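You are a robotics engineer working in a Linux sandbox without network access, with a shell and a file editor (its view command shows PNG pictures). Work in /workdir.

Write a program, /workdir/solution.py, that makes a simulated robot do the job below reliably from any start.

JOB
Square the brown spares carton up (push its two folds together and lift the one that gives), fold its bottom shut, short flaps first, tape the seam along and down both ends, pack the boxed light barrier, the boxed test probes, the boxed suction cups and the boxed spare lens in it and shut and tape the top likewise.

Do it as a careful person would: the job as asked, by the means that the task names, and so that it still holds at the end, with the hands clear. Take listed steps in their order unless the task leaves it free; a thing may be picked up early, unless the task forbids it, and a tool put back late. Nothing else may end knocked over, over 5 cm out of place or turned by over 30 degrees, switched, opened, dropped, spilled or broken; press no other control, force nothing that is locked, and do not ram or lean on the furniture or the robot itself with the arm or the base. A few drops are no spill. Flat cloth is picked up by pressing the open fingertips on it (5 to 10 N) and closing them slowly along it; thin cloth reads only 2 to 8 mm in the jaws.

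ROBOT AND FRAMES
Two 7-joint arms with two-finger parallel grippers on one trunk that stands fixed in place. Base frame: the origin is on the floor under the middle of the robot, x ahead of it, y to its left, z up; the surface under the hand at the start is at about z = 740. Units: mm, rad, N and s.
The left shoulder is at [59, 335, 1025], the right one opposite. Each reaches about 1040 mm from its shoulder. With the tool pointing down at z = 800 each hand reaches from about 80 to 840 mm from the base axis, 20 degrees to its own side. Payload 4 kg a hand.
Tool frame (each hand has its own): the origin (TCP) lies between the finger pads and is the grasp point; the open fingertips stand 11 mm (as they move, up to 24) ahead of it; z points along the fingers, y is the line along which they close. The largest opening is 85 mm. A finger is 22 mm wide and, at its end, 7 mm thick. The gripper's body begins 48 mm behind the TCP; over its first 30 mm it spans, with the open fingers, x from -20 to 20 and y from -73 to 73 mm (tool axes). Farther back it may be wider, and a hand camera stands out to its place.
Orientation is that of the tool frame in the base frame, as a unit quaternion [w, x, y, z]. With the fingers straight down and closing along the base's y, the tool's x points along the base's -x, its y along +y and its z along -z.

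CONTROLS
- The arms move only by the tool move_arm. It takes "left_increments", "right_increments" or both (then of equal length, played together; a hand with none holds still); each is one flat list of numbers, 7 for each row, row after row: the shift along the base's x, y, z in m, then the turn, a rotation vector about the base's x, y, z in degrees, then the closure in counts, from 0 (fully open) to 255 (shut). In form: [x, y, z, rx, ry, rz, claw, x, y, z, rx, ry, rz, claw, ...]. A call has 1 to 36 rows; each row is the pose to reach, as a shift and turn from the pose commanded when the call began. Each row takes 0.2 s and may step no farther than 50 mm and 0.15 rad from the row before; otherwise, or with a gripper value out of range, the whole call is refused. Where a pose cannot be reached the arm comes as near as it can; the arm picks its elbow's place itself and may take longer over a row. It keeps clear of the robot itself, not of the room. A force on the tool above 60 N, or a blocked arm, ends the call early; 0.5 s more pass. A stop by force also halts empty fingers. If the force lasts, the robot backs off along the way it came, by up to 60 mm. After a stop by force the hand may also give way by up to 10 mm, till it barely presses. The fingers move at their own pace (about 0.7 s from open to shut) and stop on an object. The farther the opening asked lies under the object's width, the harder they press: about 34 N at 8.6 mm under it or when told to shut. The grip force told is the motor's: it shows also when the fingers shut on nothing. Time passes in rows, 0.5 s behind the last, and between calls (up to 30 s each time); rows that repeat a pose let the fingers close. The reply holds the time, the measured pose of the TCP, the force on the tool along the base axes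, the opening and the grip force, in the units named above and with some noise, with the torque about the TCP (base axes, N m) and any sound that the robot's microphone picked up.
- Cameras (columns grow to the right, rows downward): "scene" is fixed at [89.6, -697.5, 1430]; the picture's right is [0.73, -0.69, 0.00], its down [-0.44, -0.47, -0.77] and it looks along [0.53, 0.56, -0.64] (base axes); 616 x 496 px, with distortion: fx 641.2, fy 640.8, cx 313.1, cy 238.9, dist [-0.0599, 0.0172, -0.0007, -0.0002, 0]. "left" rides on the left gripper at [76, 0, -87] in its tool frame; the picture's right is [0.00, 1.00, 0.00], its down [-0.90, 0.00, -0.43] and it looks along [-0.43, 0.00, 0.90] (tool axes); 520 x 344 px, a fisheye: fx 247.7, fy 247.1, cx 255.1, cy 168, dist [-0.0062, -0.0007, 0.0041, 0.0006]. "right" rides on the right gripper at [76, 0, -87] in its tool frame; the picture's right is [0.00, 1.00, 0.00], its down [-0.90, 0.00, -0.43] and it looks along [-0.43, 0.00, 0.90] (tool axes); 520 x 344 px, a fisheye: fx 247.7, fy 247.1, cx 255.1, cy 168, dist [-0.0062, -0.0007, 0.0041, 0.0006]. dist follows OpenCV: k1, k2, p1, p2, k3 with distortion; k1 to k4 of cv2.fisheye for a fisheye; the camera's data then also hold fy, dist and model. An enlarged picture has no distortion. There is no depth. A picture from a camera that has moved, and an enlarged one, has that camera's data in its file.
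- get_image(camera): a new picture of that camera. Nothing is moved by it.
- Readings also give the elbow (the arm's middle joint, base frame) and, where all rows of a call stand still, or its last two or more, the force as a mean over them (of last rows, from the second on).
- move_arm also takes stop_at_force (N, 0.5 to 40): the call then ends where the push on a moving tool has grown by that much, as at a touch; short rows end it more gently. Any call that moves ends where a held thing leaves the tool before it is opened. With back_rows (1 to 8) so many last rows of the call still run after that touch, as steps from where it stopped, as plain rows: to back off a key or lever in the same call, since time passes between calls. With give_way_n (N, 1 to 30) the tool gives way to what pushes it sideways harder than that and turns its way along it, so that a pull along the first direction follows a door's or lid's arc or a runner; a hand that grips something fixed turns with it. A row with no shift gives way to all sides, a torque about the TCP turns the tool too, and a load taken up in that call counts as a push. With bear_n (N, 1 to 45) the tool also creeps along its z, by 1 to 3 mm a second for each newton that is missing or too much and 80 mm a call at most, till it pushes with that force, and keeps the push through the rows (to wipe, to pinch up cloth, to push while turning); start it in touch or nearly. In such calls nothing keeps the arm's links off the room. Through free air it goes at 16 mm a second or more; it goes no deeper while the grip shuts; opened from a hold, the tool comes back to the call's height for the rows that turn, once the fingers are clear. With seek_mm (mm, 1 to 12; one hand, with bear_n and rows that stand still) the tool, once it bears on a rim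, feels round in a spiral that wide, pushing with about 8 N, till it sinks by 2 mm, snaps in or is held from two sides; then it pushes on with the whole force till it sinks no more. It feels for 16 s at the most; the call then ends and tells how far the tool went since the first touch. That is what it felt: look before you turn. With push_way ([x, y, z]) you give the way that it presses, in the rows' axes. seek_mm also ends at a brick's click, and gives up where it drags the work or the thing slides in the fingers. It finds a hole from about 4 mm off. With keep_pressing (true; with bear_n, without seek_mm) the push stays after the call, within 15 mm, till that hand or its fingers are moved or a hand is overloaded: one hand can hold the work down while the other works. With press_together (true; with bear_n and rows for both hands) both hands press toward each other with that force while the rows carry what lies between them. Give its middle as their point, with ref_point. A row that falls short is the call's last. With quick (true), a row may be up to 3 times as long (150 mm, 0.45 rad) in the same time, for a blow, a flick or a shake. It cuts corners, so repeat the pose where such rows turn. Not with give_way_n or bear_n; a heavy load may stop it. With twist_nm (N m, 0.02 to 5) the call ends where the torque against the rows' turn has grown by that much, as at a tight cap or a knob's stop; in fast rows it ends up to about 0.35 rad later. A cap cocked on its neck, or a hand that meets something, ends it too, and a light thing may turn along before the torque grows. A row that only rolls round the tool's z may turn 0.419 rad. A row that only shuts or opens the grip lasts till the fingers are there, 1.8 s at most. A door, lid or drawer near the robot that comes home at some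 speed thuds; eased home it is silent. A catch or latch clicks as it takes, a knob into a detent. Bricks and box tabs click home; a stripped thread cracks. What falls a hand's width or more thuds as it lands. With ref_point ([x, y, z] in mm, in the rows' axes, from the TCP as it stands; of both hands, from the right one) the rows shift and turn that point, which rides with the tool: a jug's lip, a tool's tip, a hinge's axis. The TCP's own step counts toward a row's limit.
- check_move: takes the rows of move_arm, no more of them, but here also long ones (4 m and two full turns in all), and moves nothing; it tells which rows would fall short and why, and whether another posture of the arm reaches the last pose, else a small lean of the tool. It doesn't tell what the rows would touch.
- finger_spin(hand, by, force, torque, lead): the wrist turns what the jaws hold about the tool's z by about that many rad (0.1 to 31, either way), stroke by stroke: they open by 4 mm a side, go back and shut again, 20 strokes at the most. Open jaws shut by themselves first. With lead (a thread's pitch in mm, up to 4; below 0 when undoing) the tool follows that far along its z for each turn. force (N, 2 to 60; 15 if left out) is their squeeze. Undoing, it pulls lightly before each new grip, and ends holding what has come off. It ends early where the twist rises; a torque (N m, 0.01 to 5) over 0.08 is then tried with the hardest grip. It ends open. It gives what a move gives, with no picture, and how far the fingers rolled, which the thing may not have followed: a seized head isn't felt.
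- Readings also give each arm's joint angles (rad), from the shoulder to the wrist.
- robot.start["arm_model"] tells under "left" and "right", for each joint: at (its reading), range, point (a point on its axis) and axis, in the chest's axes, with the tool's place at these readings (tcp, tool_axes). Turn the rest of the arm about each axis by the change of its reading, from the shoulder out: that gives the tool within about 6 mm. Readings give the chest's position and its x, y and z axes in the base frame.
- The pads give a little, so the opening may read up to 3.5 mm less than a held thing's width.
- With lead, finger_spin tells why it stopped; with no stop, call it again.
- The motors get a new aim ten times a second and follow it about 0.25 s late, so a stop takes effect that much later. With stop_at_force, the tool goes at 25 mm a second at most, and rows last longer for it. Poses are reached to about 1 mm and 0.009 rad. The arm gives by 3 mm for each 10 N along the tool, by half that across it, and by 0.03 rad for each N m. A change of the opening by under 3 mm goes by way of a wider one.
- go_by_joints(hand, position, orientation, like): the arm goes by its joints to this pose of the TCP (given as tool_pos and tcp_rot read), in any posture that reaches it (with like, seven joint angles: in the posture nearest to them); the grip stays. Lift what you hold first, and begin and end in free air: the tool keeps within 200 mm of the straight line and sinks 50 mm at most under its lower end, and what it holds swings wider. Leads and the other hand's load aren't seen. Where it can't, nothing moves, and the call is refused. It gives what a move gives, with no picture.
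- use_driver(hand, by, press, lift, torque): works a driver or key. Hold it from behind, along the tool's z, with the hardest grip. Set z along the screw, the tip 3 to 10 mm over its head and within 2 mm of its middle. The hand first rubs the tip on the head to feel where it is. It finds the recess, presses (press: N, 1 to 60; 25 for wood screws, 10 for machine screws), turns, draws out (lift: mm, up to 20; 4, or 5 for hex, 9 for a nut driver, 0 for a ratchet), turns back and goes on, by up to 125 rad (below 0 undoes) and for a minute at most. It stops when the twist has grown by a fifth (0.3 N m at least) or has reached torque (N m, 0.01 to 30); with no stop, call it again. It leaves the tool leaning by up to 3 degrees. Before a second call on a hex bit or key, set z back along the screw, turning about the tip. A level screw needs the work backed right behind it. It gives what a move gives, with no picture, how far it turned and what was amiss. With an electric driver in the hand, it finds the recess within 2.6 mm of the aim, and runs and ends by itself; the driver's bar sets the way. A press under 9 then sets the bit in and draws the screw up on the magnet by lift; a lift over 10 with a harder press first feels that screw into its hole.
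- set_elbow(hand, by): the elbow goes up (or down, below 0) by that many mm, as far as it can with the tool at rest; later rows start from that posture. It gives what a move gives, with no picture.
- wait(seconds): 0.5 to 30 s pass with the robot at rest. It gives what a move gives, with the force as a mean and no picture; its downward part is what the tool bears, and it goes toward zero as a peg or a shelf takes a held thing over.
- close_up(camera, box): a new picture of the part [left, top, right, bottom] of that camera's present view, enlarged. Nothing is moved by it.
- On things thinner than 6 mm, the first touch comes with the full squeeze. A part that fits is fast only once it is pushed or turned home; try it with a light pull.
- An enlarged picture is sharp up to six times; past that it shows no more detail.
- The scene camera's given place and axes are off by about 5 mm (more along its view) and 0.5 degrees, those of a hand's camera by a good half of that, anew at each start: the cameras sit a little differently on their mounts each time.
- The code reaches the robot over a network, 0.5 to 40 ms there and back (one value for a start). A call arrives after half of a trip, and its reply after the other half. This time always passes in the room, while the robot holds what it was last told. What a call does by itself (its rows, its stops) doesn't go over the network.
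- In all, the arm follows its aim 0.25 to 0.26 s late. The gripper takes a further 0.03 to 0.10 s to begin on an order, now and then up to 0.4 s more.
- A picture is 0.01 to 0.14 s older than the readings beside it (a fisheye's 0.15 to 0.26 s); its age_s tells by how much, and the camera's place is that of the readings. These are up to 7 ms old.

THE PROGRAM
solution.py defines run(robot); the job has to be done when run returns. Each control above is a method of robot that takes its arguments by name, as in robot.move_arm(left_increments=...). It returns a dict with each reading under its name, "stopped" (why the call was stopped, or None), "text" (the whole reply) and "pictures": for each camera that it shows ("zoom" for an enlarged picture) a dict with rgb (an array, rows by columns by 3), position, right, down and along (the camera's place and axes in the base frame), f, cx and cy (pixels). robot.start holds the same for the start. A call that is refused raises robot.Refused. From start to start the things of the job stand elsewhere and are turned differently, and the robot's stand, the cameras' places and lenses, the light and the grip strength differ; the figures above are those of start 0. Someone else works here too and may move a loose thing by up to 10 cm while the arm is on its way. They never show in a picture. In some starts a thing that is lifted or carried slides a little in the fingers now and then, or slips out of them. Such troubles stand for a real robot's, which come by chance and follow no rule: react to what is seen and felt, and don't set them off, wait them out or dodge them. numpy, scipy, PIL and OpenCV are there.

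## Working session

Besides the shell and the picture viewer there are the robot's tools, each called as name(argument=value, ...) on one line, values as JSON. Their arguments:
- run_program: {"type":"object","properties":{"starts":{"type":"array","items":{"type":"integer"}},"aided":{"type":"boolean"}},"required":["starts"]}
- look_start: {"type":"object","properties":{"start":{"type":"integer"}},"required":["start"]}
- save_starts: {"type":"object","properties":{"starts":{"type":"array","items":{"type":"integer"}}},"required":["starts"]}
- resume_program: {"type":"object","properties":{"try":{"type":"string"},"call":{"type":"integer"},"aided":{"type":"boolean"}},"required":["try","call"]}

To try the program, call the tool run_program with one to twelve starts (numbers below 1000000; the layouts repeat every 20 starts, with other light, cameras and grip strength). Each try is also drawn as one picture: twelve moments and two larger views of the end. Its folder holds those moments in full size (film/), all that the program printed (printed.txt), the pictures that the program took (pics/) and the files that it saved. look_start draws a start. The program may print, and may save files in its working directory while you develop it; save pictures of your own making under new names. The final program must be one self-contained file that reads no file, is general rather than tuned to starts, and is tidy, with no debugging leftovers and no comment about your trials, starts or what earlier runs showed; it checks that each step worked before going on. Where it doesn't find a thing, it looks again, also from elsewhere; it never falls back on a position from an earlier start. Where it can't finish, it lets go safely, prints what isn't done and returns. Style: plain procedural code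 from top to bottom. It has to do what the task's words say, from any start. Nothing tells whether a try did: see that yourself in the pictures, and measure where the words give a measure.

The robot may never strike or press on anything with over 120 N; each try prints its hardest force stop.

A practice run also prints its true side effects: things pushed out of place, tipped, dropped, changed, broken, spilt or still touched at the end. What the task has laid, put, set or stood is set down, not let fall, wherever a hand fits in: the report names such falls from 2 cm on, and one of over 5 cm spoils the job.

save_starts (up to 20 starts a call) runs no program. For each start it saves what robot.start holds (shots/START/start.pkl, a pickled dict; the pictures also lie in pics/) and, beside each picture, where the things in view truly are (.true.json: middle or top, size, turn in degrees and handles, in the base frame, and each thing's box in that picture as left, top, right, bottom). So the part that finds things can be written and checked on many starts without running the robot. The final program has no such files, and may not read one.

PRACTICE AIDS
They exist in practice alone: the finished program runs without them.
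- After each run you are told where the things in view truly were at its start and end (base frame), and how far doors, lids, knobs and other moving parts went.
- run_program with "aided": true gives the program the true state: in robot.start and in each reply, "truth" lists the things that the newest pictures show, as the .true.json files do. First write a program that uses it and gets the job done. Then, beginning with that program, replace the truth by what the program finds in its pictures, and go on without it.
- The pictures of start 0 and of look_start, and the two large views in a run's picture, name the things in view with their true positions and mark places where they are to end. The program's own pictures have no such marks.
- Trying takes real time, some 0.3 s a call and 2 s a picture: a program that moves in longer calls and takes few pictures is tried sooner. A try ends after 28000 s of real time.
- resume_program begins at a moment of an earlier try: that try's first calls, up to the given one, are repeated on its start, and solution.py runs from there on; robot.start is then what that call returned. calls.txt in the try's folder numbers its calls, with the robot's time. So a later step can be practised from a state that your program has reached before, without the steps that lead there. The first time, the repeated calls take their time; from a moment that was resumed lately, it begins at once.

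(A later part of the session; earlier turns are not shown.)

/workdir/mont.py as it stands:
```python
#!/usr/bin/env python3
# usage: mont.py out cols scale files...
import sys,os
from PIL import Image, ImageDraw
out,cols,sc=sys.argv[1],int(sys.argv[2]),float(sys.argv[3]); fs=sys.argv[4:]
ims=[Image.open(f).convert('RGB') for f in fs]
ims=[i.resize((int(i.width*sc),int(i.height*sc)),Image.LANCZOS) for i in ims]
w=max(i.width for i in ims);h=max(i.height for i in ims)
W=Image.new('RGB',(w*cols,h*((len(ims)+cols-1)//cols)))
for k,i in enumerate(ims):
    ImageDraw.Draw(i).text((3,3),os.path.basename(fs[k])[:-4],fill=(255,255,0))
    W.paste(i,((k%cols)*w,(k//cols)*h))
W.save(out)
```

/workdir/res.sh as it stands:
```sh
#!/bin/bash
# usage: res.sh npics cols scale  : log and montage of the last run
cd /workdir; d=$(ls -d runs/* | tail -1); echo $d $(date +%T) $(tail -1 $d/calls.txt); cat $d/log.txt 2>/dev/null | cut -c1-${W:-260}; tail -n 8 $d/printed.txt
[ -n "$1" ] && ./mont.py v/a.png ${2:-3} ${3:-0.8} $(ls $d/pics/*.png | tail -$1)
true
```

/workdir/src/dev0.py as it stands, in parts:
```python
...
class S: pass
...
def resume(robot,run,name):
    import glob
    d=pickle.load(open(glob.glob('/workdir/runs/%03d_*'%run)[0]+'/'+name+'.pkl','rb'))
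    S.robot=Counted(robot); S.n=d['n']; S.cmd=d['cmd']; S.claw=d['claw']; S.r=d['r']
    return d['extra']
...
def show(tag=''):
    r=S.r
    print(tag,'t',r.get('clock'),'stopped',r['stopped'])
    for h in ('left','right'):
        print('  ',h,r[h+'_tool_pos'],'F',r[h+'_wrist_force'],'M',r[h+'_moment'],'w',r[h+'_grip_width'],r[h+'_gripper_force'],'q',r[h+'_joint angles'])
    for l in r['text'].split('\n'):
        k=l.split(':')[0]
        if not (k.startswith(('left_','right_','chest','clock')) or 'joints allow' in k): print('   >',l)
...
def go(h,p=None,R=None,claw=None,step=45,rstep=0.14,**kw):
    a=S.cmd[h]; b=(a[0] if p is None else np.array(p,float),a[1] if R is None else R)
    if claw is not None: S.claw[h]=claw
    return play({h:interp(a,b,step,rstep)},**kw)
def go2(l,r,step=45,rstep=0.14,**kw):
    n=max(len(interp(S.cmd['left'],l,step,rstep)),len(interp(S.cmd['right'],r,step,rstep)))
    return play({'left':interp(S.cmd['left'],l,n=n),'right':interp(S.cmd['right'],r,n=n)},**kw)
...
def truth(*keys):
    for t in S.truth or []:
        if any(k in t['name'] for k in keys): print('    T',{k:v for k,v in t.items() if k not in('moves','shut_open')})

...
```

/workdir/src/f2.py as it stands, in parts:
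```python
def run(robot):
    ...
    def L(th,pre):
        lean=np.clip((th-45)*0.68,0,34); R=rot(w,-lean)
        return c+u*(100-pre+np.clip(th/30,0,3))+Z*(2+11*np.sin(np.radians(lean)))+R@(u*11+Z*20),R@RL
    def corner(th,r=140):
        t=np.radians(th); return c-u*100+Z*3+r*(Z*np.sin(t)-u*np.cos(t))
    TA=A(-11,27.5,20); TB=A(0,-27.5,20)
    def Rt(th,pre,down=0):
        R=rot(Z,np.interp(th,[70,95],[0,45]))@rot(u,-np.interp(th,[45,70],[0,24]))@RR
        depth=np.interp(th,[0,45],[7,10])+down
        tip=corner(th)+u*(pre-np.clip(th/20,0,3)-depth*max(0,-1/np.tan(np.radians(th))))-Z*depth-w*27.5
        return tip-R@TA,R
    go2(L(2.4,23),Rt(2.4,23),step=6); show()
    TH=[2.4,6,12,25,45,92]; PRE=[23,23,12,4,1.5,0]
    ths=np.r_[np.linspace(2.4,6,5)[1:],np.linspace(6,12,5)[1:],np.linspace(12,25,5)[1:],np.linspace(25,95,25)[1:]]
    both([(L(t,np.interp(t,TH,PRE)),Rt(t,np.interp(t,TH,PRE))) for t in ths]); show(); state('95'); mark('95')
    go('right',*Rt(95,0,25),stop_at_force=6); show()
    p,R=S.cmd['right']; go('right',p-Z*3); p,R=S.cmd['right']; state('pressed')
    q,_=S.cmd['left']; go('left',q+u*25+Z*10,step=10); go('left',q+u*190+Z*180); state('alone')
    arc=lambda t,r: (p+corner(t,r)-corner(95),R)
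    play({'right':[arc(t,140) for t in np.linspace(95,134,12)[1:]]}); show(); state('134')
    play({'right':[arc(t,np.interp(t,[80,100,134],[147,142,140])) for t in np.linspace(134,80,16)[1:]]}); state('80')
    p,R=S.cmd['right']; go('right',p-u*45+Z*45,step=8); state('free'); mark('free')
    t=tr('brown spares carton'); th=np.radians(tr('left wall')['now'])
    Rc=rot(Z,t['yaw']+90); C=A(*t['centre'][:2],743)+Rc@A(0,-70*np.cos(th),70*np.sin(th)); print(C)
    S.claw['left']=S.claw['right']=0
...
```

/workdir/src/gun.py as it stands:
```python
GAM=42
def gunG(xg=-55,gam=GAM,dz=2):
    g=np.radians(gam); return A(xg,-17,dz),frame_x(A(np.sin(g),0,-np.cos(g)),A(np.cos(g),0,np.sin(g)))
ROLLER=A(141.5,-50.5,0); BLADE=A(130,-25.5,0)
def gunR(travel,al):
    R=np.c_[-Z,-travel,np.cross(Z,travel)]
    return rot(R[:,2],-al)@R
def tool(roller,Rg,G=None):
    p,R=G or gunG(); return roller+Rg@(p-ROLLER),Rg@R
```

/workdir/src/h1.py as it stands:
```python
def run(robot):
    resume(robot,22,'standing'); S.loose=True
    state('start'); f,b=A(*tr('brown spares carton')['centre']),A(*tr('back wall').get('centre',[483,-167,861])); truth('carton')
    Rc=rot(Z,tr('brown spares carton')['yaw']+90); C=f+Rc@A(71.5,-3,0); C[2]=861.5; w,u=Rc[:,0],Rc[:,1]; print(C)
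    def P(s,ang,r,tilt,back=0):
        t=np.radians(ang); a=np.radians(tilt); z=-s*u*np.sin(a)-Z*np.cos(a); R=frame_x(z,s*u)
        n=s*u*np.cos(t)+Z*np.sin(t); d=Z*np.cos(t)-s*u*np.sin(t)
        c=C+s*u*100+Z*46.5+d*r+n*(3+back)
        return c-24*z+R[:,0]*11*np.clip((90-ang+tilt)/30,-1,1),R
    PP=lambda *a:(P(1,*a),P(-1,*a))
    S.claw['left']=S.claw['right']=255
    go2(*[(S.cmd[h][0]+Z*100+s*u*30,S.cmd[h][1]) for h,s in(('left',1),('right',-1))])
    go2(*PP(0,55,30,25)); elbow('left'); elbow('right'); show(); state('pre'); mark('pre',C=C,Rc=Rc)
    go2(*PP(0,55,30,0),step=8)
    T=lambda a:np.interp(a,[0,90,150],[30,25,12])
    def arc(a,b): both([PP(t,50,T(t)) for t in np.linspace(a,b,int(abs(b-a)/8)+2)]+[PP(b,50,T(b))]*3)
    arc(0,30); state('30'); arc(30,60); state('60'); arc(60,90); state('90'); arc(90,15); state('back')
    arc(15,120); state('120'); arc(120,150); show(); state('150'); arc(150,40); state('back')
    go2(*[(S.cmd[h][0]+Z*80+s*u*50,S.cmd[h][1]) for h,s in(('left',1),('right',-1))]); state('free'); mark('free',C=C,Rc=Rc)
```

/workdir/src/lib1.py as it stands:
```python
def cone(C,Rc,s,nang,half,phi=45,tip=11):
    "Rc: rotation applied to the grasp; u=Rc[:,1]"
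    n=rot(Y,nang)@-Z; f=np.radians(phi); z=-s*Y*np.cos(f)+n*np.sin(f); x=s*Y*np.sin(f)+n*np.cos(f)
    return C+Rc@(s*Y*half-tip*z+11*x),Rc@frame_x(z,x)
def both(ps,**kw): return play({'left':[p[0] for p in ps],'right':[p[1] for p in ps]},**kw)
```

resume_program(try="runs/022_start4", call=40, aided=true)

```text
start 4: the program ran to its end; ended at 102 s after 23 calls; force stops 0; side effects: none; picture: runs/023_start4/film.png
truly, at the start (base frame, mm): brown spares carton middle [453.0, -171.0, 742.0], turned -79.0 degrees; boxed light barrier middle [315.0, 10.0, 756.0], turned -53.0 degrees; brown spares carton inside top [409.0, -180.0, 813.0], turned -79.0 degrees; boxed test probes middle [457.0, 158.0, 753.0], turned 103.0 degrees; boxed suction cups middle [507.0, 37.0, 757.0], turned -11.0 degrees; boxed spare lens middle [637.0, 83.0, 760.0], turned -53.0 degrees; brown spares carton back wall middle [479.0, -309.0, 751.0], turned to 178.0 degrees (shut 90.0, open 0.0); brown spares carton back top flap middle [564.0, -292.0, 751.0], turned to 0.0 degrees (shut 90.0, open 0.0); brown spares carton back bottom flap middle [394.0, -325.0, 751.0], turned to 0.0 degrees (shut 90.0, open 0.0); brown spares carton left wall middle [447.0, -142.0, 748.0], turned to 2.0 degrees (shut 90.0, open 0.0); brown spares carton front top flap middle [537.0, -155.0, 742.0], turned to 0.0 degrees (shut 90.0, open 0.0); brown spares carton left top flap middle [528.0, -126.0, 748.0], turned to 0.0 degrees (shut 90.0, open 0.0); brown spares carton front bottom flap middle [368.0, -188.0, 742.0], turned to 0.0 degrees (shut 90.0, open 0.0); brown spares carton left bottom flap middle [366.0, -157.0, 748.0], turned to 0.0 degrees (shut 90.0, open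 0.0); leaflet middle [764.0, -337.0, 873.0], turned -87.0 degrees; cream tape roll middle [330.0, 260.0, 764.0], turned -90.0 degrees
truly, at the end (base frame, mm): brown spares carton middle [420.0, -60.0, 742.0], turned -88.0 degrees; boxed light barrier middle [299.0, 107.0, 756.0], turned -51.0 degrees; brown spares carton inside top [375.0, -62.0, 813.0], turned -88.0 degrees; boxed test probes middle [457.0, 158.0, 753.0], turned 103.0 degrees; boxed suction cups middle [502.0, 84.0, 757.0], turned 1.0 degrees; boxed spare lens middle [637.0, 83.0, 760.0], turned -53.0 degrees; brown spares carton left top flap middle [501.0, -22.0, 773.0], turned to 0.5 degrees (shut 90.0, open 0.0); brown spares carton left wall middle [419.0, -24.0, 773.0], turned to 23.4 degrees (shut 90.0, open 0.0); cream tape roll middle [600.0, 250.0, 764.0], turned -90.0 degrees; brown spares carton left bottom flap middle [336.0, -26.0, 773.0], turned to 1.1 degrees (shut 90.0, open 0.0); brown spares carton front top flap middle [506.0, -58.0, 742.0], turned to 0.4 degrees (shut 90.0, open 0.0); brown spares carton back top flap middle [510.0, -186.0, 801.0], turned to 0.0 degrees (shut 90.0, open 0.0); cream tape roll middle [330.0, 260.0, 764.0], turned -90.0 degrees; brown spares carton back wall middle [423.0, -189.0, 801.0], turned to 156.6 degrees (shut 90.0, open 0.0); brown spares carton back bottom flap middle [337.0, -191.0, 801.0], turned to 0.0 degrees (shut 90.0, open 0.0); brown spares carton front bottom flap middle [333.0, -63.0, 742.0], turned to 0.3 degrees (shut 90.0, open 0.0)
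truly, parts that move: brown spares carton back wall turns from 90 (shut) to 0 (open) degrees: 178 at the start, 87.8 to 178 on the way, 156.6 at the end; brown spares carton back top flap turns from 90 (shut) to 0 (open) degrees: 0 at the start, 0 to 0 on the way, 0 at the end; brown spares carton back bottom flap turns from 90 (shut) to 0 (open) degrees: 0 at the start, 0 to 0 on the way, 0 at the end; brown spares carton left wall turns from 90 (shut) to 0 (open) degrees: 2 at the start, 2 to 92.2 on the way, 23.4 at the end; brown spares carton front top flap turns from 90 (shut) to 0 (open) degrees: 0 at the start, 0 to 0.5 on the way, 0.4 at the end; brown spares carton left top flap turns from 90 (shut) to 0 (open) degrees: 0 at the start, 0 to 0.5 on the way, 0.5 at the end; brown spares carton front bottom flap turns from 90 (shut) to 0 (open) degrees: 0 at the start, 0 to 0.4 on the way, 0.3 at the end; brown spares carton left bottom flap turns from 90 (shut) to 0 (open) degrees: 0 at the start, 0 to 1.1 on the way, 1.1 at the end
```

```bash
cd /workdir; ./res.sh 9 3 0.8
```

```text
runs/023_start4 04:20:56 63 102.5 s get_image
start t 62.7 [420.0, -60.0, 742.0] -88.0 0 bb=0 bt=0 bw=156.6 fb=0.3 ft=0.4 lb=1.1 lt=0.5 lw=23.4 rb=0 FL [-0.2  0.7 -0.2] FR [ 0.3  0.5 -0.7]
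    T {'name': 'brown spares carton', 'centre': [420.0, -60.0, 742.0], 'size': [200.0, 101.0, 4.0], 'yaw': -88.0, 'tilt': 0, 'foot_top_z': [740.0, 743.0]}
    T {'name': 'brown spares carton inside', 'top': [375.0, -62.0, 813.0], 'size': [188.0, 128.0], 'yaw': -88.0}
    T {'name': 'brown spares carton left wall', 'centre': [419.0, -24.0, 773.0], 'axis': [-1.0, -0.03, 0.0], 'pivot': [420.0, -89.0, 800.0], 'now': 23.4}
    T {'name': 'brown spares carton left bottom flap', 'centre': [336.0, -26.0, 773.0], 'handles': [[310.0, -48.0, 781.0]], 'axis': [0.03, -0.92, 0.4], 'pivot': [372.0, -25.0, 773.0], 'now': 1.1}
    T {'name': 'brown spares carton left top flap', 'centre': [501.0, -22.0, 773.0], 'handles': [[528.0, -21.0, 773.0]], 'axis': [-0.03, 0.92, -0.4], 'pivot': [465.0, -23.0, 773.0], 'now': 0.5}
    T {'name': 'brown spares carton front bottom flap', 'centre': [333.0, -63.0, 742.0], 'handles': [[305.0, -31.0, 742.0]], 'axis': [-0.03, 1.0, 0.0], 'pivot': [369.0, -62.0, 742.0], 'now': 0.3}
    T {'name': 'brown spares carton front top flap', 'centre': [506.0, -58.0, 742.0], 'handles': [[533.0, -57.0, 742.0]], 'axis': [0.03, -1.0, 0.0], 'pivot': [470.0, -59.0, 742.0], 'now': 0.4}
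    T {'name': 'brown spares carton back wall', 'centre': [423.0, -189.0, 801.0], 'axis': [-1.0, -0.03, 0.0], 'pivot': [426.0, -289.0, 799.0], 'now': 156.6}
    T {'name': 'brown spares carton back bottom flap', 'centre': [337.0, -191.0, 801.0], 'handles': [[311.0, -224.0, 801.0]], 'axis': [0.03, -1.0, 0.0], 'pivot': [373.0, -190.0, 801.0], 'now': 0.0}
    T {'name': 'brown spares carton back top flap', 'centre': [510.0, -186.0, 801.0], 'handles': [[537.0, -186.0, 801.0]], 'axis': [-0.03, 1.0, 0.0], 'pivot': [474.0, -187.0, 801.0], 'now': 0.0}
    T {'name': 'brown spares carton right bottom flap', 'centre': [342.0, -228.0, 770.0], 'handles': [[314.0, -208.0, 761.0]], 'axis': [-0.03, 0.92, -0.4], 'pivot': [378.0, -227.0, 770.0], 'now': 0.0}
[491.6 -60.5 861.5]
elbow left [-0.082, 0.466, -0.024, 1.883, -1.004, 1.1, -0.918] [247.9, 348.4, 1400.9] dt 4.7 []
elbow right [2.278, -0.002, 2.278, 1.976, -0.728, 0.864, -1.203] [69.6, -315.5, 1445.6] dt 0.8 []
 t 79.6 stopped None
   left [482.0, 120.3, 979.0] F [0.2, 0.1, -0.4] M [-0.01, -0.02, 0.0] w 0.0 15.9 q [-0.082, 0.466, -0.026, 1.883, -1.002, 1.1, -0.918]
   right [473.8, -152.6, 1081.4] F [0.1, -0.7, 0.8] M [-0.04, -0.04, -0.03] w 0.0 22.2 q [2.278, -0.002, 2.278, 1.976, -0.728, 0.864, -1.203]
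   > right hand out of reach, approached as far as the arm can: row 1
pre t 79.6 [420.0, -60.0, 742.0] -88.0 0 bb=0 bt=0 bw=156.6 fb=0.3 ft=0.4 lb=1.1 lt=0.5 lw=23.4 FL [ 0.2  0.1 -0.4] FR [ 0.1 -0.7  0.8]
MARK pre call 46
30 t 83.1 [420.0, -60.0, 742.0] -88.0 0 bb=0 bt=0 bw=156.6 fb=0.3 ft=0.4 lb=1.1 lt=0.5 lw=23.4 FL [ 0.6 -0.3  0.9] FR [-0.5 -0.9  0. ]
60 t 85.3 [420.0, -60.0, 742.0] -88.0 0 bb=0 bt=0 bw=156.6 fb=0.3 ft=0.4 lb=1.1 lt=0.5 lw=23.4 FL [ 0.1 -0.3  0.3] FR [ 0.3 -1.1 -0.6]
90 t 87.4 [420.0, -60.0, 742.0] -88.0 0 bb=0 bt=0 bw=156.6 fb=0.3 ft=0.4 lb=1.1 lt=0.5 lw=23.4 FL [-1.1  0.2 -0.7] FR [ 0.  -0.2  0.5]
back t 90.8 [420.0, -60.0, 742.0] -88.0 0 bb=0 bt=0 bw=156.6 fb=0.3 ft=0.4 lb=1.1 lt=0.5 lw=23.4 FL [-0.4  0.5  0.2] FR [-0.2  0.4  0. ]
120 t 95.0 [420.0, -60.0, 742.0] -88.0 0 bb=0 bt=0 bw=156.6 fb=0.3 ft=0.4 lb=1.1 lt=0.5 lw=23.4 FL [ 0.3 -0.4  0.2] FR [-0.7 -0.1  0. ]
 t 97.1 stopped None
   left [485.9, 37.8, 893.4] F [-0.3, 0.8, -0.1] M [0.02, 0.03, -0.02] w 0.0 15.6 q [0.33, 0.546, 0.04, 1.829, -0.838, 0.75, -1.274]
   right [471.4, -69.7, 996.2] F [-0.1, 1.1, -0.1] M [-0.02, 0.03, 0.0] w 0.0 22.6 q [2.95, -0.248, 2.302, 1.96, 0.363, 0.565, -2.384]
150 t 97.1 [420.0, -60.0, 742.0] -88.0 0 bb=0 bt=0 bw=156.6 fb=0.3 ft=0.4 lb=1.1 lt=0.5 lw=23.4 FL [-0.3  0.8 -0.1] FR [-0.1  1.1 -0.1]
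back t 101.3 [420.0, -60.0, 742.0] -88.0 0 bb=0 bt=0 bw=156.6 fb=0.3 ft=0.4 lb=1.1 lt=0.5 lw=23.4 FL [-0.5  0.2  0.3] FR [-0.5  0.5 -0.1]
free t 102.4 [420.0, -60.0, 742.0] -88.0 0 bb=0 bt=0 bw=156.6 fb=0.3 ft=0.4 lb=1.1 lt=0.5 lw=23.4 FL [ 0.6 -0.2 -0.2] FR [ 0.9  0.7 -0.4]
MARK free call 63
```

View /workdir/v/a.png

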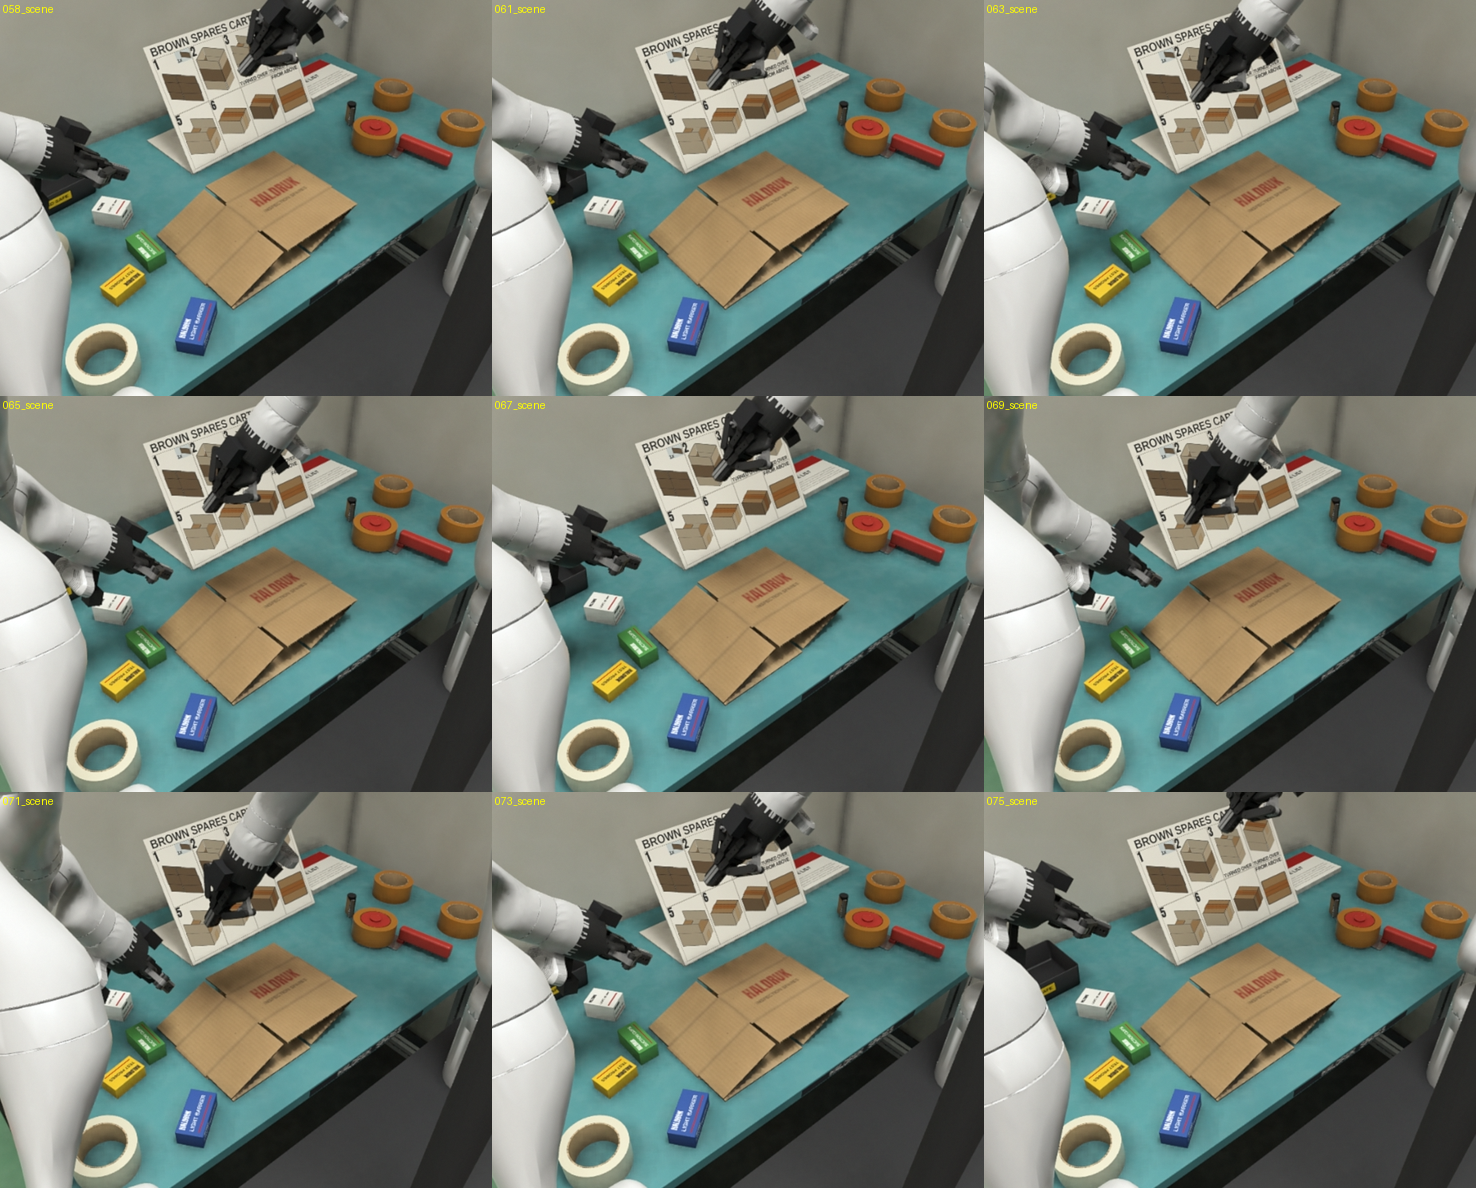

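View /workdir/runs/023_start4/film.png

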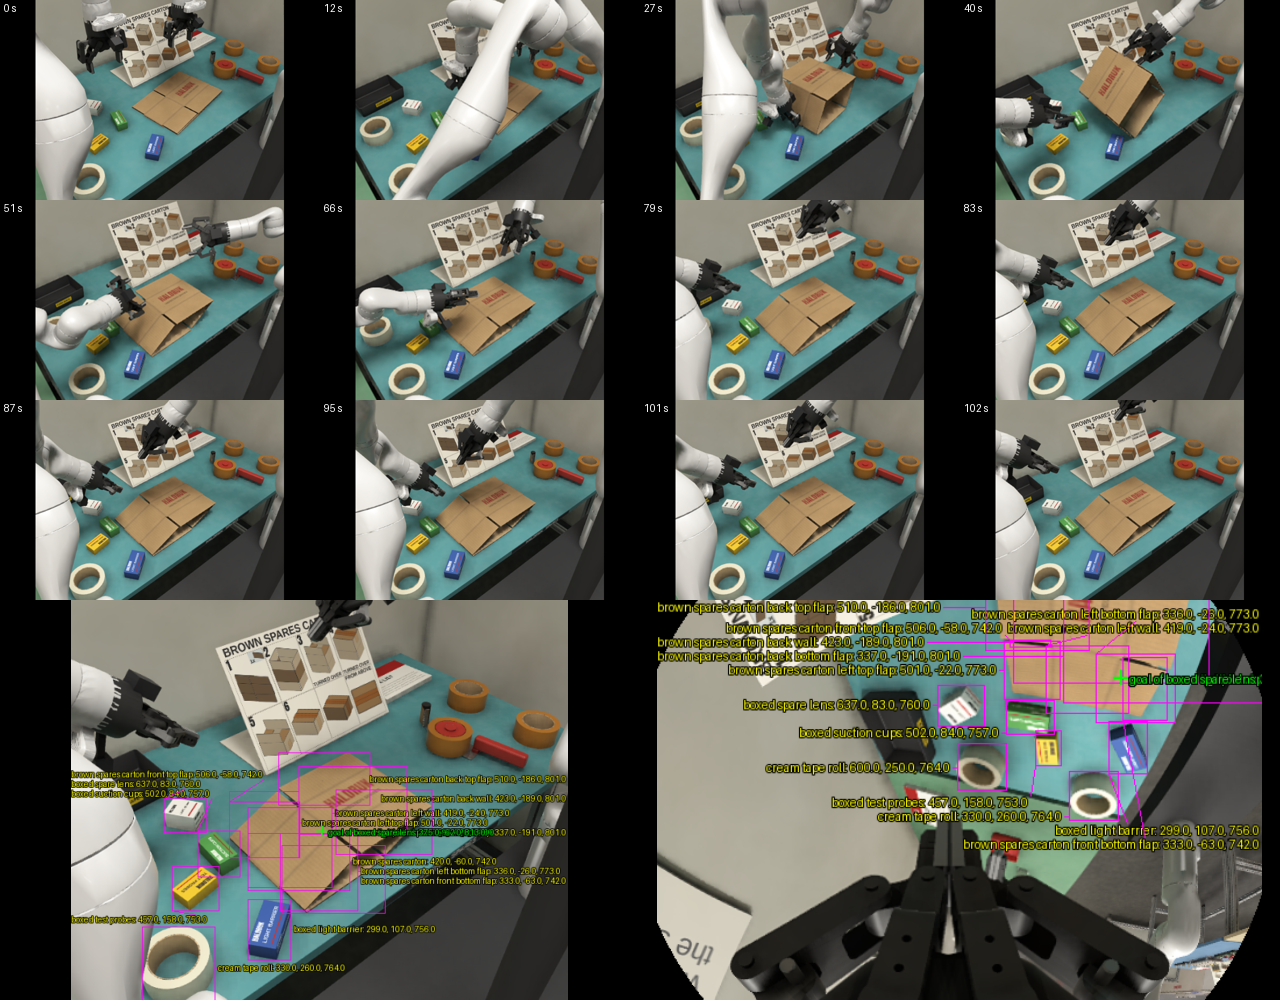

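```bash
cd /workdir; head -50 runs/023_start4/calls.txt | cut -c1-150; echo; head -50 runs/022_start4/calls.txt | cut -c1-150; head -30 runs/022_start4/log.txt | cut -c1-250
```

```text
1 5.0 s move_arm
2 6.5 s move_arm
3 10.8 s move_arm
4 12.3 s move_arm
5 14.5 s set_elbow
6 17.0 s set_elbow
7 18.1 s move_arm
8 18.9 s move_arm
9 21.1 s move_arm
10 27.4 s move_arm
11 33.6 s move_arm
12 33.6 s get_image
13 34.9 s move_arm
14 36.2 s move_arm
15 36.2 s get_image
16 37.9 s move_arm
17 39.6 s move_arm
18 39.6 s get_image
19 42.3 s move_arm
20 42.4 s get_image
21 45.9 s move_arm
22 45.9 s get_image
23 48.1 s move_arm
24 48.1 s get_image
25 49.2 s move_arm
26 50.9 s move_arm
27 55.5 s set_elbow
28 58.3 s set_elbow
29 59.4 s move_arm
30 59.4 s get_image
31 60.8 s move_arm
32 60.8 s get_image
33 62.5 s move_arm
34 62.5 s get_image
35 66.3 s move_arm
36 66.3 s get_image
37 68.1 s move_arm
38 68.1 s get_image
39 70.7 s move_arm
40 70.7 s get_image
41 70.7 s get_image
42 72.0 s move_arm
43 74.1 s move_arm
44 78.8 s set_elbow
45 79.6 s set_elbow
46 79.6 s get_image
47 81.0 s move_arm
48 83.1 s move_arm
49 83.1 s get_image
50 85.3 s move_arm

1 5.0 s move_arm
2 6.5 s move_arm
3 10.8 s move_arm
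4 12.5 s move_arm
5 14.7 s set_elbow
6 17.2 s set_elbow
7 18.3 s move_arm
8 19.2 s move_arm
9 21.4 s move_arm
10 23.9 s move_arm
11 29.9 s move_arm
12 29.9 s get_image
13 31.1 s move_arm
14 31.9 s move_arm
15 31.9 s get_image
16 33.0 s move_arm
17 34.7 s move_arm
18 34.8 s get_image
19 37.5 s move_arm
20 37.5 s get_image
21 41.1 s move_arm
22 41.1 s get_image
23 43.2 s move_arm
24 43.2 s get_image
25 44.2 s move_arm
26 46.2 s move_arm
27 47.0 s set_elbow
28 49.4 s set_elbow
29 50.5 s move_arm
30 50.5 s get_image
31 53.1 s move_arm
32 53.1 s get_image
33 54.8 s move_arm
34 54.9 s get_image
35 58.4 s move_arm
36 58.4 s get_image
37 60.2 s move_arm
38 60.2 s get_image
39 62.7 s move_arm
40 62.8 s get_image
elbow left [1.0, 0.686, 0.34, 1.447, -0.244, 1.049, -2.372] [211.4, 109.0, 1349.9] dt 2.2 []
elbow right [-0.003, 0.525, 0.312, 1.744, -0.197, 0.902, -0.977] [272.1, -335.1, 1388.1] dt 2.5 []
 t 21.4 stopped None
   left [433.8, -63.0, 761.4] F [-10.7, 32.8, 13.7] M [0.41, 0.36, -0.38] w 56.6 4.8 q [0.991, 0.909, 0.314, 1.445, -0.3, 0.88, -2.351]
   right [500.7, -416.7, 764.5] F [5.4, -32.8, -0.4] M [-0.47, -0.07, 0.47] w 55.0 0.0 q [0.009, 0.731, 0.272, 1.871, -0.283, 0.56, -0.949]
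  (left the tool) 23.9
 t 29.9 stopped None
   left [429.8, -51.0, 762.3] F [-1.6, 2.6, 5.5] M [0.06, 0.03, -0.14] w 56.0 1.3 q [0.106, 0.941, -0.661, 2.016, -0.52, -0.093, -1.665]
   right [461.3, -257.7, 901.1] F [-0.3, -0.2, 1.5] M [-0.09, 0.06, 0.05] w 55.6 0.5 q [-0.305, 0.33, -0.258, 2.124, -0.55, 0.548, -0.075]
95 t 29.9 [451.0, -170.0, 748.0] -81.0 3 bb=0 bt=0 bw=82.4 fb=0.2 ft=0.4 lb=0 lt=0 lw=97.6 rb=-0 rw=97.6 FL [-1.6  2.6  5.5] FR [-0.3 -0.2  1.5]
MARK 95 call 12
 t 31.1 stopped stopped in row 1 (right hand): the force on the tool changed by as much as was asked; the commanded pose now lies on the row's line, as far along as the tool got
   left [429.9, -50.7, 762.4] F [-0.4, 1.3, -0.7] M [0.07, 0.02, -0.03] w 55.6 0.0 q [0.112, 0.937, -0.656, 2.014, -0.524, -0.087, -1.667]
   right [462.8, -257.8, 895.0] F [0.4, -1.5, 2.5] M [0.07, 0.01, -0.01] w 55.6 0.9 q [-0.316, 0.349, -0.269, 2.131, -0.569, 0.527, -0.051]
   > stopped in row 1 (right hand): the force on the tool changed by as much as was asked; the commanded pose now lies on the row's line, as far along as the tool got
pressed t 31.9 [451.0, -170.0, 748.0] -81.0 3 bb=0 bt=0 bw=82.3 fb=0.2 ft=0.8 lb=0 lt=0 lw=97.7 rb=-0 rw=97.7 FL [0.4 0.8 0.2] FR [-0.8 -2.4  5.2]
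alone t 34.7 [452.0, -167.0, 742.0] -81.0 0 bb=0 bt=0 bw=86.9 fb=0.2 ft=0.8 lb=0 lw=93.1 rb=-0 rw=93.1 FL [-0.3  0.9 -0.2] FR [-0.3 -1.4  3.4]
 t 37.5 stopped None
   left [393.5, 134.6, 942.4] F [0.0, -0.1, -0.3] M [0.03, 0.02, 0.04] w 55.6 0.1 q [-0.642, 0.365, -0.909, 2.171, -0.504, 0.56, -1.552]
   right [445.6, -176.0, 854.2] F [-0.2, -2.3, 4.5] M [-0.08, 0.1, 0.03] w 55.7 1.0 q [-0.098, 0.433, -0.326, 2.215, -0.637, 0.272, -0.18]
134 t 37.5 [451.0, -158.0, 742.0] -83.0 0 bb=0 bt=0 bw=45 fb=0.2 ft=0.8 lb=0 lw=135 rb=-0 rt=-0 rw=135 FL [ 0.  -0.1 -0.3] FR [-0.2 -2.3  4.5]
80 t 41.1 [453.0, -157.0, 742.0] -82.0 0 bb=0 bt=0 bw=103.4 fb=0.2 ft=0.7 lb=0 lw=76.6 rb=-0 rw=76.6 FL [-0.1 -0.4 -0.5] FR [-0.4  0.2  0.5]
free t 43.2 [453.0, -157.0, 742.0] -82.0 0 bb=0 bt=0 bw=103.4 lb=0 lt=0 lw=76.6 rb=-0 rw=76.6 FL [0.1 0.4 0.2] FR [-0.6  0.   0.7]
MARK free call 24
[ 455.3 -173.1  811.1]
 t 46.2 stopped None
   left [432.6, -10.2, 924.7] F [-0.4, 0.1, 0.0] M [0.03, 0.03, 0.03] w 85.0 0.1 q [-0.056, 0.679, -0.922, 2.461, -0.258, -0.799, -1.576]
   right [477.6, -337.9, 921.1] F [0.0, 0.7, 0.0] M [0.01, -0.01, -0.02] w 84.6 0.0 q [-0.84, 0.642, -0.243, 2.016, -0.993, 1.056, 0.272]
elbow right [-0.84, 0.641, -0.243, 2.018, -0.993, 1.056, 0.272] [221.9, -520.5, 1362.1] dt 0.8 []
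elbow left [0.522, 0.468, -0.108, 2.48, 0.253, -0.792, -2.267] [226.7, 240.3, 1401.2] dt 2.4 []
```

```bash
cd /workdir
python3 - <<'E'
s=open('src/f2.py').read()
s=s.replace("def run(robot):","def square(robot):")
s=s.replace("    go2(L(2.4,23),Rt(2.4,23),step=6); show()\n","    ps=[(L(2.4,k),Rt(2.4,k)) for k in (-8,-2,4,10,15,19,23,23,23)]\n")
s=s.replace("both([(L(t,np.interp","both(ps+[(L(t,np.interp")
s=s.replace("go('right',p-Z*3)","go('right',p-Z*6)")
open('src/f4.py','w').write(s)
s=open('src/h1.py').read()
s=s.replace("resume(robot,22,'standing'); S.loose=True","square(robot)").replace("; truth('carton')","")
open('src/h1.py','w').write(s)
E
./mk.sh dev0.py kin.py cam.py gun.py lib1.py f4.py h1.py
```

```text
(no output)
```

run_program(starts=[4], aided=true)

```text
start 4: the program ran to its end; ended at 92 s after 62 calls; force stops 0; side effects: none; picture: runs/024_start4/film.png
truly, at the start (base frame, mm): brown spares carton middle [453.0, -171.0, 742.0], turned -79.0 degrees; boxed light barrier middle [315.0, 10.0, 756.0], turned -53.0 degrees; brown spares carton inside top [409.0, -180.0, 813.0], turned -79.0 degrees; boxed test probes middle [457.0, 158.0, 753.0], turned 103.0 degrees; boxed suction cups middle [507.0, 37.0, 757.0], turned -11.0 degrees; boxed spare lens middle [637.0, 83.0, 760.0], turned -53.0 degrees; brown spares carton back wall middle [479.0, -309.0, 751.0], turned to 178.0 degrees (shut 90.0, open 0.0); brown spares carton back top flap middle [564.0, -292.0, 751.0], turned to 0.0 degrees (shut 90.0, open 0.0); brown spares carton back bottom flap middle [394.0, -325.0, 751.0], turned to 0.0 degrees (shut 90.0, open 0.0); brown spares carton left wall middle [447.0, -142.0, 748.0], turned to 2.0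 degrees (shut 90.0, open 0.0); brown spares carton front top flap middle [537.0, -155.0, 742.0], turned to 0.0 degrees (shut 90.0, open 0.0); brown spares carton left top flap middle [528.0, -126.0, 748.0], turned to 0.0 degrees (shut 90.0, open 0.0); brown spares carton front bottom flap middle [368.0, -188.0, 742.0], turned to 0.0 degrees (shut 90.0, open 0.0); brown spares carton left bottom flap middle [366.0, -157.0, 748.0], turned to 0.0 degrees (shut 90.0, open 0.0); leaflet middle [764.0, -337.0, 873.0], turned -87.0 degrees; cream tape roll middle [330.0, 260.0, 764.0], turned -90.0 degrees
truly, at the end (base frame, mm): brown spares carton middle [346.0, -179.0, 861.0], turned -81.0 degrees; boxed light barrier middle [315.0, 11.0, 756.0], turned -53.0 degrees; brown spares carton inside top [417.0, -168.0, 906.0], turned -81.0 degrees; boxed test probes middle [457.0, 158.0, 753.0], turned 103.0 degrees; boxed suction cups middle [507.0, 37.0, 757.0], turned -11.0 degrees; boxed spare lens middle [637.0, 83.0, 760.0], turned -53.0 degrees; brown spares carton left bottom flap middle [406.0, -105.0, 917.0], turned to 75.3 degrees (shut 90.0, open 0.0); brown spares carton right bottom flap middle [429.0, -237.0, 907.0], turned to 91.6 degrees (shut 90.0, open 0.0); brown spares carton back bottom flap middle [490.0, -164.0, 948.0], turned to -1.4 degrees (shut 90.0, open 0.0); brown spares carton front bottom flap middle [345.0, -179.0, 948.0], turned to -1.5 degrees (shut 90.0, open 0.0); brown spares carton right wall middle [433.0, -272.0, 861.0], turned to 87.2 degrees (shut 90.0, open 0.0); brown spares carton left wall middle [402.0, -71.0, 861.0], turned to 87.2 degrees (shut 90.0, open 0.0); brown spares carton back wall middle [489.0, -164.0, 861.0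], turned to 92.8 degrees (shut 90.0, open 0.0); brown spares carton right top flap middle [433.0, -272.0, 779.0], turned to -0.0 degrees (shut 90.0, open 0.0); brown spares carton left top flap middle [402.0, -71.0, 779.0], turned to -0.0 degrees (shut 90.0, open 0.0); brown spares carton back top flap middle [489.0, -164.0, 775.0], turned to 0.6 degrees (shut 90.0, open 0.0)
truly, parts that move: brown spares carton back wall turns from 90 (shut) to 0 (open) degrees: 178 at the start, 45 to 178 on the way, 92.8 at the end; brown spares carton back top flap turns from 90 (shut) to 0 (open) degrees: 0 at the start, 0 to 1 on the way, 0.6 at the end; brown spares carton back bottom flap turns from 90 (shut) to 0 (open) degrees: 0 at the start, -2 to 0 on the way, -1.4 at the end; brown spares carton left wall turns from 90 (shut) to 0 (open) degrees: 2 at the start, 2 to 135 on the way, 87.2 at the end; brown spares carton front top flap turns from 90 (shut) to 0 (open) degrees: 0 at the start, 0 to 1.3 on the way, 0.7 at the end; brown spares carton left top flap turns from 90 (shut) to 0 (open) degrees: 0 at the start, 0 to 0 on the way, -0 at the end; brown spares carton front bottom flap turns from 90 (shut) to 0 (open) degrees: 0 at the start, -2 to 0.4 on the way, -1.5 at the end; brown spares carton left bottom flap turns from 90 (shut) to 0 (open) degrees: 0 at the start, 0 to 141.1 on the way, 75.3 at the end
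```

```bash
cd /workdir; ./res.sh 9 3 0.8 | grep -v '^   \(left\|right\)\|^ t '
```

```text
runs/024_start4 04:25:26 62 92.3 s get_image
elbow left [0.997, 0.686, 0.337, 1.445, -0.243, 1.051, -2.375] [210.6, 108.5, 1348.6] dt 2.2 []
elbow right [-0.005, 0.525, 0.312, 1.745, -0.201, 0.902, -0.977] [273.4, -339.0, 1390.5] dt 2.5 []
95 t 29.4 [451.0, -168.0, 748.0] -80.0 3 bb=0 bt=0 bw=83.5 fb=0.4 ft=0.2 lb=0 lt=0 lw=96.5 rb=-0 rw=96.5 FL [-1.1  3.8  8.3] FR [-0.9 -2.7  1.6]
MARK 95 call 11
   > stopped in row 1 (right hand): the force on the tool changed by as much as was asked; the commanded pose now lies on the row's line, as far along as the tool got
pressed t 31.4 [451.0, -167.0, 748.0] -80.0 3 bb=0 bt=0 bw=83.6 fb=0.4 ft=0.8 lb=0 lt=0 lw=96.4 rb=-0 rw=96.4 FL [1.5 1.3 0.2] FR [-1.2 -1.9 10.9]
alone t 34.3 [452.0, -166.0, 742.0] -80.0 0 bb=0 bt=0 bw=87.4 fb=0.4 ft=0.8 lb=0 lw=92.6 rb=-0 rw=92.6 FL [-0.2  0.1 -0.8] FR [-1.1 -1.5  7.4]
134 t 37.0 [454.0, -156.0, 742.0] -82.0 0 bb=0 bt=0 bw=45 fb=0.4 ft=0.8 lb=0.2 lw=135 rb=-0 rt=-0 rw=135 FL [ 0.5  0.7 -0.5] FR [ 0.2 -2.4  5.9]
80 t 40.6 [457.0, -158.0, 742.0] -81.0 0 bb=0 bt=0 bw=102.7 fb=0.4 ft=0.7 lb=0.2 lw=77.3 rb=-0 rw=77.3 FL [-0.8 -0.6 -0.4] FR [-0.4  1.1 -0.1]
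free t 42.7 [457.0, -158.0, 742.0] -81.0 0 bb=0 bt=0 bw=102.8 lb=0.2 lt=0 lw=77.2 rb=-0 rw=77.2 FL [ 0.5 -0.5  0.5] FR [-0.3  0.1 -0.4]
MARK free call 23
[ 459.4 -173.3  811.3]
elbow right [-0.623, 0.632, 0.044, 2.0, -1.089, 1.203, 0.347] [259.5, -480.6, 1362.1] dt 1.4 []
elbow left [0.295, 0.506, -0.422, 2.473, 0.051, -0.773, -2.042] [253.6, 275.8, 1394.8] dt 1.7 []
pre t 50.0 [457.0, -158.0, 742.0] -81.0 0 bb=0 bt=0 bw=102.8 fb=0.4 ft=0.7 lb=0.2 lt=0 lw=77.2 rb=-0 rw=77.2 FL [-0.8 -0.1 -0.5] FR [ 0.2 -1.3  0.3]
MARK pre call 29
squeezed t 52.5 [460.0, -170.0, 742.0] -80.0 0 bb=0 bt=0 bw=92 fb=0.4 ft=0.7 lb=0.2 lt=0 lw=88 rb=-0 rw=88 FL [-2.6  8.5  2.7] FR [ 3.4 -7.8 -0.2]
MARK sq call 31
lifted t 54.3 [460.0, -171.0, 822.0] -80.0 0 bb=0 bt=0 bw=91.6 fb=0.4 ft=0.7 lb=0.2 lt=0 lw=88.4 rb=-0 rw=88.4 FL [-1.5  8.7 -0.1] FR [ 1.7 -8.9  0. ]
turned t 57.9 [337.0, -182.0, 906.0] -80.0 90 bb=0 bt=0 bw=94.6 fb=0.4 ft=0.7 lb=0.2 lt=0 lw=85.5 rb=-0 rw=85.4 FL [-1.9  9.5 -0.3] FR [  1.6 -10.5  -1.8]
down t 59.6 [345.0, -183.0, 864.0] -80.0 90 bb=0 bt=0.6 bw=93.8 fb=0.4 ft=0.7 lb=0.2 lt=0 lw=86.2 rb=-0 rw=86.2 FL [-2.  10.8  0.6] FR [  1.2 -10.7   3.5]
MARK down call 37
standing t 62.2 [344.0, -182.0, 861.0] -79.0 90 bb=0 bt=0.6 bw=94.5 fb=0.4 ft=0.7 lb=0.2 lt=0 lw=85.5 rb=-0 rw=85.5 FL [-0.3  0.6 -0.6] FR [-1.1 -0.3  0. ]
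MARK standing call 39
start t 62.2 [344.0, -182.0, 861.0] -79.0 90 bb=0 bt=0.6 bw=94.5 fb=0.4 ft=0.7 lb=0.2 lt=0 lw=85.5 rb=-0 rw=85.5 FL [-0.3  0.6 -0.6] FR [-1.1 -0.3  0. ]
[ 414.8 -171.3  861.5]
elbow left [0.412, 0.26, -0.223, 1.937, -0.52, 0.625, -1.998] [159.5, 292.8, 1432.3] dt 2.5 []
elbow right [-0.599, 0.445, -0.389, 1.696, -0.319, 1.271, -1.019] [205.9, -434.1, 1405.1] dt 1.2 []
   > right hand out of reach, approached as far as the arm can: row 1
pre t 69.5 [344.0, -182.0, 861.0] -79.0 90 bb=0 bt=0.6 bw=94.5 fb=0.4 ft=0.7 lb=0.2 lt=0 lw=85.5 rb=-0 rw=85.5 FL [ 1.  -0.1 -0.4] FR [0.8 0.1 0.3]
MARK pre call 45
30 t 73.0 [344.0, -174.0, 861.0] -80.0 90 bb=-0.1 bt=1 bw=96.4 fb=-0.4 ft=0.6 lb=28.1 lt=0 lw=83.6 rb=25.3 rw=83.6 FL [-0.8  2.9  1.7] FR [ 0.8 -3.8  0.6]
60 t 75.1 [345.0, -175.0, 861.0] -81.0 90 bb=-2 bt=0.5 bw=94.6 fb=-2 ft=1 lb=55.1 lt=0 lw=85.5 rb=55.2 rw=85.4 FL [-0.9  3.2  2.1] FR [ 2.2 -2.8  3.6]
90 t 77.3 [345.0, -176.0, 861.0] -82.0 90 bb=-1.4 bt=0.6 bw=92.8 fb=-1.4 ft=0.9 lb=90.8 lt=0 lw=87.2 rb=98.9 rw=87.2 FL [1.2 2.  4.8] FR [ 0.  -1.4  4.5]
back t 80.7 [344.0, -176.0, 861.0] -81.0 90 bb=-1.4 bt=0.2 bw=93.6 fb=-1.4 ft=1.3 lb=46.7 lt=0 lw=86.4 rb=51.3 rw=86.4 FL [ 0.2  0.5 -0.9] FR [ 0.7  0.  -0.6]
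120 t 84.8 [345.0, -177.0, 861.0] -81.0 90 bb=-1.5 bt=0.6 bw=92.7 fb=-1.5 ft=0.6 lb=116.7 lt=-0 lw=87.3 rb=123.8 FL [ 0.1 -0.3  3.7] FR [1.  1.4 2.2]
150 t 87.0 [345.0, -176.0, 861.0] -81.0 90 bb=-1.5 bt=0.4 bw=93.1 fb=-1.5 ft=0.8 lb=141.1 lt=-0 lw=86.9 rb=148 FL [ 1.5 -3.1  1.4] FR [-1.   2.5  2.3]
back t 91.2 [346.0, -179.0, 861.0] -81.0 90 bb=-1.4 bt=0.6 bw=92.8 fb=-1.5 ft=0.7 lb=75.3 lt=-0 lw=87.2 rb=91.6 rw=87.2 FL [ 0.6 -0.5 -0.7] FR [ 0.  -0.5  0.2]
free t 92.3 [346.0, -179.0, 861.0] -81.0 90 bb=-1.4 bt=0.6 bw=92.8 fb=-1.5 ft=0.7 lb=75.3 lt=-0 lw=87.2 rb=91.6 rw=87.2 FL [-0.2 -0.2 -0.7] FR [ 0.7  0.  -0.1]
MARK free call 62
```

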